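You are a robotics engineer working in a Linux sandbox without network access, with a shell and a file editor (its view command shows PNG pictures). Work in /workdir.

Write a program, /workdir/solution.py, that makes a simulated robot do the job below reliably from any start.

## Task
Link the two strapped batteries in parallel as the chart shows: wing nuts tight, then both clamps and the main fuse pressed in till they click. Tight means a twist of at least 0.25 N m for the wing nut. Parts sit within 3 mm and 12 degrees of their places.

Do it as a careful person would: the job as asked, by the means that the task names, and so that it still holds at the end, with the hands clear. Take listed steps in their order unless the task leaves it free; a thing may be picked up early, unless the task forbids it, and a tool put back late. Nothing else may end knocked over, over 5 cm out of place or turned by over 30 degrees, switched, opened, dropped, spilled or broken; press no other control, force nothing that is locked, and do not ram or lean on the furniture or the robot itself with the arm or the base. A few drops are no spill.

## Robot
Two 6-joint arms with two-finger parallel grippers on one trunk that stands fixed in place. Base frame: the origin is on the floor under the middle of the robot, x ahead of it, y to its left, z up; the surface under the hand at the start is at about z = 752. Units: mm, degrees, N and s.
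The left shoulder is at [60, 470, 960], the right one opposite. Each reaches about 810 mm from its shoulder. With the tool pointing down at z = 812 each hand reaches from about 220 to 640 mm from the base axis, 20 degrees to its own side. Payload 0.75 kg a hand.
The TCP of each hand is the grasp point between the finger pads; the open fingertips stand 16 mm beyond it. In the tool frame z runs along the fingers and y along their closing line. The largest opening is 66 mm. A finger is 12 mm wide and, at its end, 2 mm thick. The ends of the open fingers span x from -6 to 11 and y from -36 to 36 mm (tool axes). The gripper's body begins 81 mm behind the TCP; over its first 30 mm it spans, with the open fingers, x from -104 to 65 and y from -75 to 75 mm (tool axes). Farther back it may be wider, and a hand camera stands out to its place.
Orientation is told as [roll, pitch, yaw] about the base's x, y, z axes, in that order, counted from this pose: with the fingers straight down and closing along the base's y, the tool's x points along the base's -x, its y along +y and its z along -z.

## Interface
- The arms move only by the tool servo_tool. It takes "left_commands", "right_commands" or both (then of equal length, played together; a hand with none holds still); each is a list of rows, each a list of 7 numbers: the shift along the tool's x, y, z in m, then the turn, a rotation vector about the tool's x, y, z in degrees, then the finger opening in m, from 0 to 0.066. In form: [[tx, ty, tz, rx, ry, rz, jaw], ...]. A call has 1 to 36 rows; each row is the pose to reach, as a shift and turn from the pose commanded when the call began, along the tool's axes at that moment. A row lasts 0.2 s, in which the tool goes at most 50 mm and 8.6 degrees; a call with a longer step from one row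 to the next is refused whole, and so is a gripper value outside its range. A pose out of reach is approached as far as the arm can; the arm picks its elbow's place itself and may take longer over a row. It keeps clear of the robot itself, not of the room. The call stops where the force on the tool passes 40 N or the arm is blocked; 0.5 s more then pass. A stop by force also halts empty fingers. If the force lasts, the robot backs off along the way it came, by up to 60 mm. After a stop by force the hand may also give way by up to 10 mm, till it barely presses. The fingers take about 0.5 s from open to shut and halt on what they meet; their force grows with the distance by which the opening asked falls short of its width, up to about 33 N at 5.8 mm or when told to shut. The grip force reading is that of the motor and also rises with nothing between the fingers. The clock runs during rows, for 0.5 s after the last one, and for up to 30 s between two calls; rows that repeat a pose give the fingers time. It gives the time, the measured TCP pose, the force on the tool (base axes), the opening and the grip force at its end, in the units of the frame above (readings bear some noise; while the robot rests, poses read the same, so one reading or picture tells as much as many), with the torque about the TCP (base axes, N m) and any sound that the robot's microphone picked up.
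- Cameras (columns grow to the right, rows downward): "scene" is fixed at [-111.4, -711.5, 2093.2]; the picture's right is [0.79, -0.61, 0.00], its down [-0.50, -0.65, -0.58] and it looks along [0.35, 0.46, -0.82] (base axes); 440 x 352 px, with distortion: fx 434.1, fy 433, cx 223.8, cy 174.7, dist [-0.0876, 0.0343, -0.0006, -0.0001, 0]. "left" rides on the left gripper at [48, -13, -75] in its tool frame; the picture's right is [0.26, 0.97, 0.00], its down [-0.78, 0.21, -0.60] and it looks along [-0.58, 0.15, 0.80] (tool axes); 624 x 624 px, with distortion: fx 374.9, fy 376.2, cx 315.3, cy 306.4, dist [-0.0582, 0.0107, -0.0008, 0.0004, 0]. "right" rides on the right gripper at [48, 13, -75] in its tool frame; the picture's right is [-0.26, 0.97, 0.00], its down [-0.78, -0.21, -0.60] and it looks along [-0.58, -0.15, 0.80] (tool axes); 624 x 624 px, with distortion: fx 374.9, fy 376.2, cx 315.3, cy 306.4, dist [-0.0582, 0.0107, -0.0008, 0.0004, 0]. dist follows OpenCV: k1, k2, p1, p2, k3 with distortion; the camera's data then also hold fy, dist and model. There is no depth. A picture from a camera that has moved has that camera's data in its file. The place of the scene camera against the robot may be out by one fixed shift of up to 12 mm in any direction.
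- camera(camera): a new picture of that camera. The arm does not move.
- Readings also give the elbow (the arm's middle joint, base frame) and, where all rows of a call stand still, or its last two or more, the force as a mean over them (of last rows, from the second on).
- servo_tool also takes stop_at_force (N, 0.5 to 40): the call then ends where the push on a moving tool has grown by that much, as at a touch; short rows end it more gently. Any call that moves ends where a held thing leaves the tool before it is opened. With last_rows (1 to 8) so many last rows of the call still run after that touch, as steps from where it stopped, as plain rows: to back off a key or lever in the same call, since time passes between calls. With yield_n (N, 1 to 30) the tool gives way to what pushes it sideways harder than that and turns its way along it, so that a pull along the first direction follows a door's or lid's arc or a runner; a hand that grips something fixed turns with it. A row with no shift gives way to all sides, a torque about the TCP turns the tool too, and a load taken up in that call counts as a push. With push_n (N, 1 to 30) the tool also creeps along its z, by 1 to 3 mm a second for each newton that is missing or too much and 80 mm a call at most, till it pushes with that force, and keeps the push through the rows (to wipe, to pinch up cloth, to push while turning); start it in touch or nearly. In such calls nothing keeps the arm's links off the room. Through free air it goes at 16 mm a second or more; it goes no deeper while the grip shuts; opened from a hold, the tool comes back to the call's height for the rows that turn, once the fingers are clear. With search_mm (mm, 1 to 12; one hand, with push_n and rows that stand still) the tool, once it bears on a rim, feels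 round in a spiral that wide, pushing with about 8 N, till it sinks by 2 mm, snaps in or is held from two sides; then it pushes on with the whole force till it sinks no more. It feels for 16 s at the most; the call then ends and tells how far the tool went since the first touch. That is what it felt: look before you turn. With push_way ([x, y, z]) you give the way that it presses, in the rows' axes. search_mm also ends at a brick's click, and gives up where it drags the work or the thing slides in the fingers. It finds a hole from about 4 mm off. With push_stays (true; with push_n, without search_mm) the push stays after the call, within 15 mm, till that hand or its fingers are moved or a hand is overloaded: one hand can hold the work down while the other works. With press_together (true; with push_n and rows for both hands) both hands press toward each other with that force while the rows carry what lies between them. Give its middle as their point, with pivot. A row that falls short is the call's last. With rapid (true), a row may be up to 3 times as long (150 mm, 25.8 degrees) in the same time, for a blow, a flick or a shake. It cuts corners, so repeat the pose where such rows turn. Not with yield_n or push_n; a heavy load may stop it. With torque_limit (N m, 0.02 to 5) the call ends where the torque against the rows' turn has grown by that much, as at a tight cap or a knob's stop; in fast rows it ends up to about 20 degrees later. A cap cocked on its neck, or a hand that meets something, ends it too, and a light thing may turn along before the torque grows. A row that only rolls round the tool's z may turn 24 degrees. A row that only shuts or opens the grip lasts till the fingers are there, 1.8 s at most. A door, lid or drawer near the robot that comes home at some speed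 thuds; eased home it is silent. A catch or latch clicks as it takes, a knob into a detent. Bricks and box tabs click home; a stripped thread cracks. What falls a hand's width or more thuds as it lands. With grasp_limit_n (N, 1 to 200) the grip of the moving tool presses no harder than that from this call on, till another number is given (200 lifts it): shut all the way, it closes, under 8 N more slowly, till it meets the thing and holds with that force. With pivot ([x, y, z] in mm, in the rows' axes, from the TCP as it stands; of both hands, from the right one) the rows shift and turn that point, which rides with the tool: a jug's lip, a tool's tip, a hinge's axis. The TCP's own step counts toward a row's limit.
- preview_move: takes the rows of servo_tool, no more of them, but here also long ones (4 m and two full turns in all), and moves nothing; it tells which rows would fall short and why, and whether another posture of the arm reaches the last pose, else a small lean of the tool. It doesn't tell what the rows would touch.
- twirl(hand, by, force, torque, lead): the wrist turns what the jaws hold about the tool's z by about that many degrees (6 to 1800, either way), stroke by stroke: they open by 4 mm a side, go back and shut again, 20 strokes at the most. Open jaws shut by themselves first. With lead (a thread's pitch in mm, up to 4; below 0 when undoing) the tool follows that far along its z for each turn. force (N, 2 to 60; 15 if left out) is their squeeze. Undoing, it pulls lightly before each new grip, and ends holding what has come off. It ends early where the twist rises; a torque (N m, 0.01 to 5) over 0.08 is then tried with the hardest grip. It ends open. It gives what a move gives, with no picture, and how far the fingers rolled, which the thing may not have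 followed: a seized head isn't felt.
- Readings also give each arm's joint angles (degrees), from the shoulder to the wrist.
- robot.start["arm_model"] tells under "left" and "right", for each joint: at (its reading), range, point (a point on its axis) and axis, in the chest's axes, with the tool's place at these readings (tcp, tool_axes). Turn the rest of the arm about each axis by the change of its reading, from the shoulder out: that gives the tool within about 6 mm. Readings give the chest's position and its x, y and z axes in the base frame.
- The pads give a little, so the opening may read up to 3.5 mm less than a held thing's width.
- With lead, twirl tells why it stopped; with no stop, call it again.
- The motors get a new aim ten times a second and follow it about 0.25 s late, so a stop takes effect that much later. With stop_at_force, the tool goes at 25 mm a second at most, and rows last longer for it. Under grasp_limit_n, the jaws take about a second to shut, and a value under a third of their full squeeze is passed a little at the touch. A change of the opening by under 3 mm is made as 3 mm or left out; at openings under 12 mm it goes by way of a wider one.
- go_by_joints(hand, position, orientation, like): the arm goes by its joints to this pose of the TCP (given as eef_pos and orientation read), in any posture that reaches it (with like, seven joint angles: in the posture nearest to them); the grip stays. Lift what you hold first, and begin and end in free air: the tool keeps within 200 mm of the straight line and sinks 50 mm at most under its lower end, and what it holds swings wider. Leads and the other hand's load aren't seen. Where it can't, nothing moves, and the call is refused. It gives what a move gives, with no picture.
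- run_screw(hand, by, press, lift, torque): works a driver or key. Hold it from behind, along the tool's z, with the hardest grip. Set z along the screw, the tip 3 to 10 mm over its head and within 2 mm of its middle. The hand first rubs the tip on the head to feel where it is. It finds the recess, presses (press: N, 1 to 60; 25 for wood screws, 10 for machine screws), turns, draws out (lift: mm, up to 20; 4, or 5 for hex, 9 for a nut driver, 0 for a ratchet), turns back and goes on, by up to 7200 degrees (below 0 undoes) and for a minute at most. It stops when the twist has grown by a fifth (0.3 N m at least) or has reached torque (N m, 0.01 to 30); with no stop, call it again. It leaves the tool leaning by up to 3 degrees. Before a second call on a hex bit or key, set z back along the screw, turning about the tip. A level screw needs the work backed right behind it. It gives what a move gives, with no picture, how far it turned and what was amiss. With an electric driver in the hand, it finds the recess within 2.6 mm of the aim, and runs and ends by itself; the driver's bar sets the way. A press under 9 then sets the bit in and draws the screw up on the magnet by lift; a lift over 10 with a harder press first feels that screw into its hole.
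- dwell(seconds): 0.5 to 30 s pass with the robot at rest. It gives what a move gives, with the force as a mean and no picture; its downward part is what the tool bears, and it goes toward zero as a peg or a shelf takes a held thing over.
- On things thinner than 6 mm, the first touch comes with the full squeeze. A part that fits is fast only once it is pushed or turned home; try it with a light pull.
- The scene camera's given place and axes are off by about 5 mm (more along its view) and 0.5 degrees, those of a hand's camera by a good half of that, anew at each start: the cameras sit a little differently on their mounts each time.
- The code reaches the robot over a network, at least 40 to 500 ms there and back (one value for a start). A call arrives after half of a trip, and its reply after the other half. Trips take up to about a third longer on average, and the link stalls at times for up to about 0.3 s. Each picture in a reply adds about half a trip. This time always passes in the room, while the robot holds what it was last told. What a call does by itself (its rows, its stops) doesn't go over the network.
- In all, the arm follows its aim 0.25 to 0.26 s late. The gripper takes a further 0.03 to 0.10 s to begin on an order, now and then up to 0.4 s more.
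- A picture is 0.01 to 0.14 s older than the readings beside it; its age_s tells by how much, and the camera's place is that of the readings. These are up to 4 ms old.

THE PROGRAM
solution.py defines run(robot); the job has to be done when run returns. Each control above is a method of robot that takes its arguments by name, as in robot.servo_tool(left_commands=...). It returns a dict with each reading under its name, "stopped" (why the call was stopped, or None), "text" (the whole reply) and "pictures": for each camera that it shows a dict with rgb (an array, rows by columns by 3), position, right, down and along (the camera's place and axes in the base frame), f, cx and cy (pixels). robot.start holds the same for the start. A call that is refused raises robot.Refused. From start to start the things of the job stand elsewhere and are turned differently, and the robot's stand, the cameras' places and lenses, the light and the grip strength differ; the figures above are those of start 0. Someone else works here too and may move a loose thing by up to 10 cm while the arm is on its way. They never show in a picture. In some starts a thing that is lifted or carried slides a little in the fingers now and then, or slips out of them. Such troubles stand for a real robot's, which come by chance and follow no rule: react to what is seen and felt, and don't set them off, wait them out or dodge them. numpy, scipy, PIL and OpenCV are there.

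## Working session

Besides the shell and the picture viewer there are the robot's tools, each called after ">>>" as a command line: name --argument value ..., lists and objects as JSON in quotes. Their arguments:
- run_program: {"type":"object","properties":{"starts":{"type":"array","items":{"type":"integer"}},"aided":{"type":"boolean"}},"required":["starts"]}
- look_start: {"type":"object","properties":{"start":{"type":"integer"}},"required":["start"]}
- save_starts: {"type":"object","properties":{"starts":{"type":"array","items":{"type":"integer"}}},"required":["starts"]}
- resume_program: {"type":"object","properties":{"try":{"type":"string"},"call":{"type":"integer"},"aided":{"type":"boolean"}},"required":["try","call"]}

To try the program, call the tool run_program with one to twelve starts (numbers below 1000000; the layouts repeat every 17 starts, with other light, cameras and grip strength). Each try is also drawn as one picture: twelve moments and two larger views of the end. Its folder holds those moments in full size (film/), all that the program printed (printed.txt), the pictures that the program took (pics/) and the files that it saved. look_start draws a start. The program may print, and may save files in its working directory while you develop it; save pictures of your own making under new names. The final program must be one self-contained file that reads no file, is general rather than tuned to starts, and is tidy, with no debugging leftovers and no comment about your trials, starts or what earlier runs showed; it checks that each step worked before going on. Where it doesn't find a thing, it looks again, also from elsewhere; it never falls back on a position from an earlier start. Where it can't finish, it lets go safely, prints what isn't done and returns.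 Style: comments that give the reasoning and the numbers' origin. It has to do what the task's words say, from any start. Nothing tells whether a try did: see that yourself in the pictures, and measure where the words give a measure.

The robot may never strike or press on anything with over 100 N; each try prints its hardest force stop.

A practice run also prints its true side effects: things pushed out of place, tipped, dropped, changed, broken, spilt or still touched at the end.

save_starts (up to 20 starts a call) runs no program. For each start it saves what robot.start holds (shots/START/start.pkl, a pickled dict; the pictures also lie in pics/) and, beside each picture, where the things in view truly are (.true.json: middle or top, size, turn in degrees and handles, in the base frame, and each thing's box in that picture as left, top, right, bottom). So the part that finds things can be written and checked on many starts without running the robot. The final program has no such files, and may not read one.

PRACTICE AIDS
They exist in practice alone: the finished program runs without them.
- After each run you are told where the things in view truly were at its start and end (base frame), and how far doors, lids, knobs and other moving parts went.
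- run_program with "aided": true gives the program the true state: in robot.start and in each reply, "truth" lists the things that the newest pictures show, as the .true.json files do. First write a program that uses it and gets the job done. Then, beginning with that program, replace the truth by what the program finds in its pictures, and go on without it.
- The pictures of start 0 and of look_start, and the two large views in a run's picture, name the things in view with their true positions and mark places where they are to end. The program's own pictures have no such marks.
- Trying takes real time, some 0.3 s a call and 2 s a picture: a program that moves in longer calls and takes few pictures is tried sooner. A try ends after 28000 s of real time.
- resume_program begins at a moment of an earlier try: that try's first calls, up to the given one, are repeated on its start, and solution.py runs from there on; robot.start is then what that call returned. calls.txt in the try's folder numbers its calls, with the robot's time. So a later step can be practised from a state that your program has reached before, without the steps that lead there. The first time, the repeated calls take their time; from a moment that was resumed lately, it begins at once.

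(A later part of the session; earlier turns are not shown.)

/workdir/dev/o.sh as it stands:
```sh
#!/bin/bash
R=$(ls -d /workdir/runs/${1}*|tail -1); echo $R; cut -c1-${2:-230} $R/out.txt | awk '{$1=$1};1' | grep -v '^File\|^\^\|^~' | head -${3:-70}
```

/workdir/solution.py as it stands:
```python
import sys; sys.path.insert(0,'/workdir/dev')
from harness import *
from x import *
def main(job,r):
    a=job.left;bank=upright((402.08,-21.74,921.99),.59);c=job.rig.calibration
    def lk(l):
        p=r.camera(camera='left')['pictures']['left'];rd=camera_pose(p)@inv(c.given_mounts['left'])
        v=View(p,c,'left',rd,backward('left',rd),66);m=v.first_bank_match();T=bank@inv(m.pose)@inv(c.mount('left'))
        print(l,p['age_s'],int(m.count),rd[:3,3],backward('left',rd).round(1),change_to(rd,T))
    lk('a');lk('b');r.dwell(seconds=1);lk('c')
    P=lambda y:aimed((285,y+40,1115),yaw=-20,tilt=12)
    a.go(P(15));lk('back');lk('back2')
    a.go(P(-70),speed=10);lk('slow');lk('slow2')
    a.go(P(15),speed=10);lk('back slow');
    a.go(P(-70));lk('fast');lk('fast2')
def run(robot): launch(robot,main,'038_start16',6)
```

```bash
cd /workdir; tail -n +3 runs/009_start0/solution.py; echo; tail -n +3 runs/014_start0/solution.py; dev/o.sh 014 200 30; tail -n +3 runs/023_start0/solution.py; dev/o.sh 023 200 12; cat dev/wrench.py
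```

```text
from x import *
def main(job,r):
    a=job.right;L=held_lug(a,a.look(),'red',pose((39.6,0,17),FLIP))
    p=np.array([-135,-100,0.]);B=job.bank
    def T(dz): return B@upright(p+Z*dz,118-8.6)@inv(L)
    a.go(shifted(a.tool,Z*40),T(80));r.camera(camera='scene');print(tr(r,'red ring lug'))
    a.go(T(25),speed=15);print(a.settle(T(25),L[:3,3],tries=2))
    v=a.look();L=held_lug(a,v,'red',L);B=local(job,v,p);r.camera(camera='scene');print(tr(r,'red ring lug'))
    print(a.settle(T(16),L[:3,3],tolerance=.6));v=a.look();L=held_lug(a,v,'red',L);B=local(job,v,p);print('ring',at(inv(B)@a.tool,L[:3,3])-p)
    for dz in(12,8,4,1):
        a.nudge(T(dz));st(a);v=a.look();L=held_lug(a,v,'red',L);print('ring',at(inv(B)@a.tool,L[:3,3])-p)
    a.grip(25);a.look();a.go(shifted(a.tool,Z*60));a.look();r.camera(camera='scene');print(tr(r,'red ring lug'))
def run(robot): launch(robot,main,'007_start0',59)

from x import *
def main(job,r):
    a=job.right;r.strict=True;tilt=40
    N=upright((363,-319,740),14);yaw=104
    a.go(shifted(a.tool,Z*40),tip((363,-319,1020),yaw,20),tip((363,-335,790),yaw,tilt),jaw=54)
    m=a.look().find(NUT,[N],spread(3,3,3,.3,.3,4));N=m.pose;print(m.share,N[:3,3],heading(N[:3,0]))
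    yaw=heading(N[:3,0])+90;G=tip(at(N,Z*14.5)+way(yaw)*2,yaw,tilt,x=5)
    a.nudge(shifted(G,Z*8));print(a.settle(G,(4,0,16),1.));v=a.look();N=v.find(NUT,[N],spread(1,1,1,.3,.3,2)).pose
    L=inv(a.tool)@N;a.grip(0);st(a,'grip')
    a.go(shifted(G,Z*30));L=held(a,a.look(),NUT,L)
    p=np.array([135,-100,0.]);B=job.bank;h=heading(at(B,p)-shoulder('right'))
    def T(dz): return upright(at(B,p+Z*dz),h+12-90)@inv(L)
    a.go(shifted(G,Z*250),T(60),T(28));v=a.look();L=held(a,v,NUT,L);B=local(job,v,p);print(a.joints)
    print(a.settle(T(17),L[:3,3],.8));v=a.look();L=held(a,v,NUT,L);B=local(job,v,p);print('nut',at(inv(B)@a.tool,L[:3,3])-p,near(r,'wing nut',at(B,p)))
    job.L,job.B=L,B
    a.settle(shifted(T(16),way(h+60)*2.5),L[:3,3],.8);print('nut',at(inv(B)@a.tool,L[:3,3])-p)
    job.rig.play({a:[(a.commanded,0)]*3},push_n=8,search_mm=5,push_way=[float(x) for x in -a.commanded[2,:3]]);st(a)
    v=a.look();L=held(a,v,NUT,L);B=local(job,v,p);print('nut',at(inv(B)@a.tool,L[:3,3])-p,near(r,'wing nut',at(B,p)))
def run(robot): launch(robot,main,'009_start0',86)
/workdir/runs/014_start0
[88 t79] 0.803047201535611 [ 365.39 -318.81 739.97] 13.614290304673679
[93 t83] [-0.15 -0.02 0.4 ]
[95 t84] grip tool [ 366.23 -323.23 769.58] cmd-read [-1.11 -5.37 -0.78 -0.77 -0.05 -0.36] F [-1.5 -0.2 0.8] open 36.9
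[97 t85] held 0.75 [15.03 0.24 25.96] chg [-0.67 0.32 0.26 -0.26 -0.22 0.8 ]
[99 t89] held 0.67 [15.58 0.36 25.45] chg [ 0.55 0.12 -0.51 -0.86 0.04 -0.58]
[99 t89] local 0.85 52 [ 0.22 -0.75 0.4 ]
[99 t89] [ 38.2 39.3 54. 14.5 49.5 -24.6]
[104 t93] [ 0.13 0.03 -5.11]
[105 t93] held 0.67 [13.53 0.29 27.04] chg [-2.05 -0.07 1.59 -0.12 -7.92 -0.38]
[105 t93] local 0.83 48 [ 0.22 -0.76 0.04]
[105 t93] nut [ 1.43 2.01 22.53] {'name': 'wing nut', 'centre': [555.0, -29.0, 957.0], 'size': [38.0, 17.0, 23.0], 'yaw': -36.0, 'tilt': 7, 'foot_top_z': [944.0, 969.0]}
[110 t97] nut [-0.34 2.47 14.35]
[111 t97] < servo_tool the right tool went since the first touch: [-0.3, -2.8, -2.0] | stopped in row 3 (right hand): it sank and bears again, or is held from two sides; the commanded pose is now th
[111 t106] tool [553.1 -30.54 962.57] cmd-read [0. 0. 0. 0. 0. 0.] F [-0.3 -0.4 4.6] open 36.9
[112 t106] held 0.77 [13.64 0.29 27.4 ] chg [0.11 0. 0.36 0.57 0.42 1.14]
[112 t106] local 0.87 26 [ 0.74 -0.29 -0.29]
[112 t106] nut [ 0.36 0.45 10.32] {'name': 'wing nut', 'centre': [555.0, -30.0, 944.0], 'size': [38.0, 17.0, 23.0], 'yaw': -36.0, 'tilt': 0, 'foot_top_z': [933.0, 956.0]}
[112 t106] real 61
from x import *
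def footprint(tilt,depth):
    R=aimed((0,0,0),0,tilt)[:3,:3];P=(np.array([(18,0,-24),(10,0,16),(0,0,16),(-14.7,0,-24)])-[10,0,16])@R.T
    pts=np.concatenate([np.linspace(P[i],P[i+1],80) for i in range(3)]);u=pts[pts[:,2]<depth,0];return u.min(),u.max()
def main(job,r):
    a=job.right;r.strict=True;N=np.array([10,0,16.])
    S=at(job.B,[135,-100,0.]);print(S,a.tool[:3,3],stretch('right',a.tool))
    def rep(l): print(l,'N',turn(-Z*hd)@(at(a.tool,N)-S),'miss',at(a.aim,N)-at(a.tool,N),'F',a.force,'T',a.torque,a.opening)
    def nut(z):
        v=a.look();t=near(r,'wing nut',S);m=v.find(NUT,[upright(S+Z*z,t['yaw'])],spread(1.5,1.5,1.5,1,1,2));print('   nut',t['foot_top_z'][0]-922,t['yaw'],t['tilt'],round(m.share,2),m.pose[:3,3]-S,round(heading(m.pose[:3,0]),1));return m.pose
    hd=heading(S-shoulder('right'));print('hd',hd,heading(a.tool[:3,2]))
    a.aim=shifted(a.tool,-Z*2)
    a.go(*[turned_about(a.aim,S,-Z*k) for k in(5,10,15,20)],free=False);rep('swung')
    a.grip(50);a.go(shifted(a.tool,Z*25),free=False);n=nut(11.2)
    tilt=38;c=aimed((0,0,0),hd,tilt);c=shifted(c,S+Z*(34+10)-at(c,N));a.go(c,jaw=0);a.go(shifted(c,-Z*8));rep('above');print(stretch('right',a.tool),footprint(tilt-6,8),footprint(tilt+6,8))
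    un,uf=-10.5-footprint(tilt-6,8)[1],10.5-footprint(tilt+6,8)[0];U,V=way(hd),way(hd+90);base=a.tool
    def W(ang,z): ang=np.radians(ang);return by_wrist('right',base,N,S+Z*z+U*((un+uf)/2-(uf-un)/2*np.cos(ang))+V*14.5*np.sin(ang))
    a.go(W(20,38));a.go(W(20,25));rep('in');ang=20
    for k in range(13):
        A=ang+30*np.arange(1,3 if k<6 else 13);a.go(*[W(x,25-1.25*x/360) for x in A],free=False);ang=A[-1];rep(ang)
        if k%2 or k>5: nut(10.2-1.25*ang/360)
def run(robot): launch(robot,main,'014_start0',112)
/workdir/runs/023_start0
[112 t106] [554.22 -28.89 922.14] [553.1 -30.54 962.57] 580.8116011276645
[112 t106] hd 41.74965888298539 52.26224424318266
[113 t108] swung N [-2. 0.8 21.3] miss [ 0.7 -0.52 -1.74] F [-6.3 -7.5 0.2] T [0. 0.09 0.08] 36.9
[116 t110] nut 11.0 -56.0 0 0.76 [ 0.24 1.04 10.29] -56.3
[118 t112] above N [ 0.51 1.2 37.41] miss [ 0.42 -1.23 -1.41] F [ 6.7 5.4 -0.1] T [-0.05 0.05 -0.03] 0.0
[118 t112] 565.8071684608261 (np.float64(-7.438028634305969), np.float64(8.480480961564261)) (np.float64(-11.463397936314756), np.float64(7.193398003386513))
[120 t114] in N [-18.08 5.2 29.78] miss [ 0.41 0.05 -4.78] F [3.7 3.4 1. ] T [-0.05 0.02 0.03] 0.0
[121 t115] 80 N [-4.79 20.4 22.51] miss [ 6.12 -2.75 2.21] F [1. 2.2 1.3] T [-0.02 0.06 -0.01] 0.0
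[122 t116] 140 N [15.79 11.69 26.01] miss [ 2.62 -0.85 -1.5 ] F [-1.7 0.7 1.9] T [-0.03 0.07 0.04] 0.0
[123 t116] nut 11.0 -116.0 0 0.77 [0.45 1.09 9.61] -115.1
[124 t117] 200 N [19.62 6.07 25.01] miss [ 8.18 -7.49 -0.7 ] F [-4.3 -0.1 -0.4] T [0.04 0.03 0. ] 0.0
[125 t118] 260 N [ 5.21 -3.42 25.35] miss [ 7.11 -8.21 -1.25] F [-7. -3.9 0.6] T [ 0.03 -0.03 0.03] 0.0
from lib import *
# nut surface samples
wing=np.array(((5.3,11.2),(12,22.9),(18.9,22.9),(18.65,11.55),(7,1.3)),np.float32)
g=np.array([(x,z) for x in np.arange(5,19,.25) for z in np.arange(1,23,.35)]);g=g[[cv2.pointPolygonTest(wing,(float(x),float(z)),False)>=0 for x,z in g]]
g=np.r_[g,np.concatenate([np.linspace(wing[i],wing[(i+1)%5],40) for i in range(5)])]
W=np.concatenate([np.c_[e*g[:,0],np.full(len(g),y),g[:,1]] for e in(1,-1) for y in(1.9,-1.9)])
H=np.array([(8.5*np.cos(t),8.5*np.sin(t),z) for t in np.arange(0,6.28,.05) for z in np.arange(0,11.3,.7)])
def width(tool,a,lean=.05):
    P=at(inv(tool),np.r_[W@turn(-Z*a).T,H]);dz=16-P[:,2]
    ok=(dz>0)&(P[:,0]>-2-.37*dz)&(P[:,0]<10+.165*dz)
    if not ok.any(): return 0,0
    l,r=(P[ok,1]-lean*dz[ok]).max(),(-P[ok,1]-lean*dz[ok]).max();return l+r,(l-r)/2
def tool(tilt,roll,u,h):
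    t=aimed((0,0,0),0,tilt)@pose(rotation=turn(Z*roll));return shifted(t,np.array([u,0,h])-at(t,[3,0,10]))
def low(t,w): return min(at(t,[x,s*(w/2+4),16])[2] for x in(-2,10) for s in(1,-1))
if __name__=='__main__':
  A=np.arange(60,216,6)
  for tilt in(55,):
    for roll in(-40,-20,0,20,40,60):
      print('tilt',tilt,'roll',roll,'trace %.0f'%(90-heading(tool(tilt,roll,0,0)[:3,1])),'   a:',' '.join('%4d'%a for a in A))
      for u,h in((0,20),(0,16),(4,16),(8,16),(8,19),(-5,16),(-11,16)):
        t=tool(tilt,roll,u,h);w=np.array([width(t,a)[0] for a in np.r_[A-3,A[-1]+3]])
        print('  u%3d h%3d low %4.1f          '%(u,h,low(t,w.max())),' '.join('%4.0f'%x for x in -np.diff(w)/np.radians(6)))
```

```bash
cd /workdir; dev/o.sh 034 260 30; python dev/wrench.py | cut -c1-170 | sed -n '1,40p'
```

```text
/workdir/runs/034_start0
[183 t203] open a=55 G [ 0.34 -0.23 22.55] psi -34.5 F [-0.64 0.03 0.3 ] T [0. 0.05 0.02] 50.2 lag [ 0.27 -1.22 -1.04 0.33 -0.36 0.06]
[185 t204] shut a=55 G [ 0.62 0.04 22.75] psi -34.4 F [-2.27 0.01 0.4 ] T [ 0.14 -0.04 0.05] 36.9 lag [ 0.18 -1.14 -1.16 0.47 -0.1 -0.08]
[187 t206] -27 a=62 G [ 0.55 0.09 22.49] psi -27.3 F [ 7.53 -2.83 0.4 ] T [0.12 0.11 0.29] 36.9 lag [ 0.3 -2.37 -0.4 0.01 -0.34 0.87]
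[189 t207] -19 a=70 G [ 0.5 -0.1 22.55] psi -19.2 F [ 8.38 -1.72 0.1 ] T [0.07 0.28 0.36] 36.9 lag [ 0.27 -2.35 -0.33 0.12 -0.49 0.65]
[191 t208] -11 a=78 G [ 0.6 -0.04 22.42] psi -11.5 F [ 3.68 -1.14 1.2 ] T [-0.02 0.35 0.41] 36.9 lag [ 0.31 -2.44 -0.13 -0.19 -0.85 1.01]
[193 t209] -3 a=78 G [ 1.54 -0.11 22.48] psi -3.2 F [ 6.83 -1.81 0. ] T [0. 0.15 0.34] 36.7 lag [ 0.26 -2.52 -0.06 -0.1 -0.61 0.67]
[195 t210] 5 a=78 G [ 0.94 0.08 22.55] psi 4.6 F [-4.76 -0.98 0.3 ] T [0.13 0.02 0.17] 36.1 lag [ 0.38 -1.02 -0.97 -0.93 -0.37 1.22]
[197 t211] 13 a=78 G [ 0.3 0.09 22.76] psi 13.0 F [-4.95 -1.34 -0.5 ] T [ 0.08 0.02 -0.08] 34.6 lag [ 0.34 -0.78 -1.43 -0.53 0.1 0.26]
[199 t212] 21 a=76 G [ 1.23 -0.73 22.49] psi 21.3 F [-1.89 -0.46 0.7 ] T [-0.05 -0.03 -0.38] 30.8 lag [ 0.34 -1.15 -0.76 -0.41 -0.4 0.04]
[201 t214] 29 a=50 G [-0.78 0.75 22.37] psi 28.7 F [-11.05 -1.26 0.8 ] T [0.03 0.07 0.09] 14.4 lag [ 0.26 -0.84 -1.21 -0.83 -0.41 0.91]
[203 t216] open a=51 G [-0.21 -0.06 22.71] psi 28.8 F [ 0.83 -0.87 0. ] T [-0.01 0.04 0.04] 50.4 lag [ 0.2 -0.98 -1.05 -0.21 -0.52 0.52]
[203 t216] real 56
tilt 55 roll -40 trace -26    a:   60   66   72   78   84   90   96  102  108  114  120  126  132  138  144  150  156  162  168  174  180  186  192  198  204  210
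  u  0 h 20 low  0.2              1   -1    1    9   17   19   29   26   10   10   10   10   11   11   12   13   11   11   10   10   10   10    9    1   -2 -178
  u  0 h 16 low -3.8              0   -0    1    4   10   14   13   10   12   12   13   13   13   15   16   14   -0   -0   -0   -0   -0  -40  -16  -20  -16  -17
  u  4 h 16 low -3.7              0   -0    1    4    8   13   22   16   12   11   11   12   12   13   14   14   -0   -8  -12  -15  -16  -16  -21  -21  -14  -12
  u  8 h 16 low -3.6              0   -0    1    4   16   18   19   18   18   10   10   11   11   12   12   13  -13  -13  -12  -15  -17  -21  -14  -10  -13  -15
  u  8 h 19 low -0.7              0   -0   17   15   16   15   16   17   95   10  -32    8   10  -18   10    7  -11  -13  -14  -16  -19  -15  -13  -21  -18  -15
  u -5 h 16 low -3.8            -22    1    2   10   27   19    8    9   11   12   13   14   15   16   16   15   11    3   -0   -0   -0   -0   -0  -11   -9   -8
  u-11 h 16 low -1.1              6   79   -0 -194    8   -7    8    9   11   12   13   14   15   16   16   15   11   11   -1    2    2    2   -5  -11   -9   -8
tilt 55 roll -20 trace -12    a:   60   66   72   78   84   90   96  102  108  114  120  126  132  138  144  150  156  162  168  174  180  186  192  198  204  210
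  u  0 h 20 low  4.6             -8   -4   -0    0    0    4    8   18   35   36   28   13   14   15   16   17   18   18   13   12   12   12   10    3  -11 -161
  u  0 h 16 low  0.6             -8   -4   -0    0    0    4    8   11   27   40   26   13   14   15   16   17    5   -0   -0   -0   -0   -0   -0  -10  -27  -30
  u  4 h 16 low  0.7             -8   -4   -0    0    0    4    8   11   15   18   25   37   29   15   16   17    5   -0   -0   -0   -0   -2  -16  -19  -37  -39
  u  8 h 16 low  0.7             -8   -4   -0    0    0    4    8   11   15   18   21   24   27   35   21   17   10   -0   -0   -0   -6  -16  -20  -23  -36  -28
  u  8 h 19 low  3.7             -8   -4   -0    0    0    4    8   11   17   27   25   27   33   34   18   14   14   15   -9  -14  -15  -17  -20  -21  -30  -28
  u -5 h 16 low  0.6            -58  -17   -0    0    0    7   59   31    8   10   11   13   14   15   16   17   12   -0   -0   -0   -0   -0   -0  -14  -14  -13
  u-11 h 16 low  2.3             -4    3  109   -0 -172    6   -6    6    8   10   11   13   14   15   16   17   18   18   13   12   -3  -13  -16  -15  -14  -13
tilt 55 roll 0 trace 0    a:   60   66   72   78   84   90   96  102  108  114  120  126  132  138  144  150  156  162  168  174  180  186  192  198  204  210
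  u  0 h 20 low 10.8            -31  -12   -8   -4   -0   -0    0    4    8   12   31   37   32   29   17   16    8   -0   -0   -0   -0   -0   -0   -0   -8  -16
  u  0 h 16 low  6.8            -30  -12   -8   -4   -0   -0    0    4    8   12   30   37   32   30   16   16    8   -0   -0   -0   -0   -0   -0   -0   -8  -16
  u  4 h 16 low  6.8            -15  -12   -8   -4   -0   -0    0    4    8   12   15   19   26   36   35   30    8   -0   -0   -0   -0   -0   -0   -0   -8  -30
  u  8 h 16 low  6.8            -15  -12   -8   -4   -0   -0    0    4    8   12   15   19   22   26   28   32   28    0   -0   -0   -0   -0   -0   -0  -28  -32
  u  8 h 19 low  9.8            -15  -12   -8   -4   -0   -0    0    4    8   12   15   19   23   26   29   33   36   33    5   -0   -0   -0   -6  -32  -36  -33
  u -5 h 16 low  6.8            -17  -35  -53  -16   -0   -0    0   16   53   35   17   10   12   13   15   16   11   -0   -0   -0   -0   -0   -0   -0  -10  -16
  u-11 h 16 low  6.8             -8   -6    6   -6  128   -0 -131    6   -6    6    8   10   12   13   14   16   17   17   16   -0   -0   -0  -14  -17  -17  -16
tilt 55 roll 20 trace 12    a:   60   66   72   78   84   90   96  102  108  114  120  126  132  138  144  150  156  162  168  174  180  186  192  198  204  210
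  u  0 h 20 low  4.6            -28  -36  -35  -18   -8   -4   -0   -0    0    4    8   26   31   29   29  161   11   -3  -10  -12  -12  -12  -13  -18  -18  -17
  u  0 h 16 low  0.6            -26  -40  -27  -11   -8   -4   -0   -0    0    4    8   11   35   39   30   30   27   10   -0   -0   -0   -0   -0   -0   -5  -17
  u  4 h 16 low  0.7            -25  -18  -15  -11   -8   -4   -0   -0    0    4    8   11   15   19   32   39   37   19   16    2   -0   -0   -0   -0   -5  -17
  u  8 h 16 low  0.7            -21  -18  -15  -11   -8   -4   -0   -0    0    4    8   11   15   18   25   28   36   23   20   16    6   -0   -0   -0  -10  -17
  u  8 h 19 low  3.7            -25  -27  -17  -11   -8   -4   -0   -0    0    4    8   13   18   22   25   28   30   21   20   17   15   14    9  -15  -14  -14
  u -5 h 16 low  0.6            -11  -10   -8  -31  -59   -7   -0   -0    0   17   58   70    8   10   11   13   14   14   -0   -0   -0   -0   -0   -0  -11  -17
  u-11 h 16 low  2.3            -11  -10   -8   -6    6   -6  170   -0 -111   -3    4    6    8   10   11   13   14   15   16   13    5   -9  -13  -18  -18  -17
tilt 55 roll 40 trace 26    a:   60   66   72   78   84   90   96  102  108  114  120  126  132  138  144  150  156  162  168  174  180  186  192  198  204  210
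  u  0 h 20 low  0.2            -10  -10  -10  -26  -29  -19  -17   -9   -1    1   -1   17   22   20   18  178    2   -1   -9  -10  -10  -10  -10  -11  -11  -13
  u  0 h 16 low -3.8            -13  -12  -12  -11  -16  -14  -10   -4   -1    0   -0    3    6   23   22   21   16   20   16   39   -0   -0   -0   -0   -0  -14
  u  4 h 16 low -3.7            -11  -11  -12  -16  -22  -13   -8   -4   -1    0   -0    3    6    9   12   11   14   21   21   16   16   15   12    8   -0  -14
  u  8 h 16 low -3.6            -10  -10  -19  -18  -19  -18  -16   -4   -1    0   -0    3    6    9   12   15   14   10   14   21   17   15   12   13   13  -13
  u  8 h 19 low -0.7             32  -10  -94  -17  -16  -15  -16  -15  -17    0   -0    3    6    9   12   15   18   21   13   15   19   16   14   13   11   -7
  u -5 h 16 low -3.8            -13  -12  -11   -9   -8  -18  -27  -10   -2   -1   22   21   17  103    7    8    9   10   -0   -0   -0   -0   -0   -2  -11  -15
  u-11 h 16 low -1.1            -13  -12  -11   -9   -8    7   -8  192   -0  -80   -6    5   -5    5    7    8    9   11    8   -2   -2   -2    3  -11  -11  -15
```

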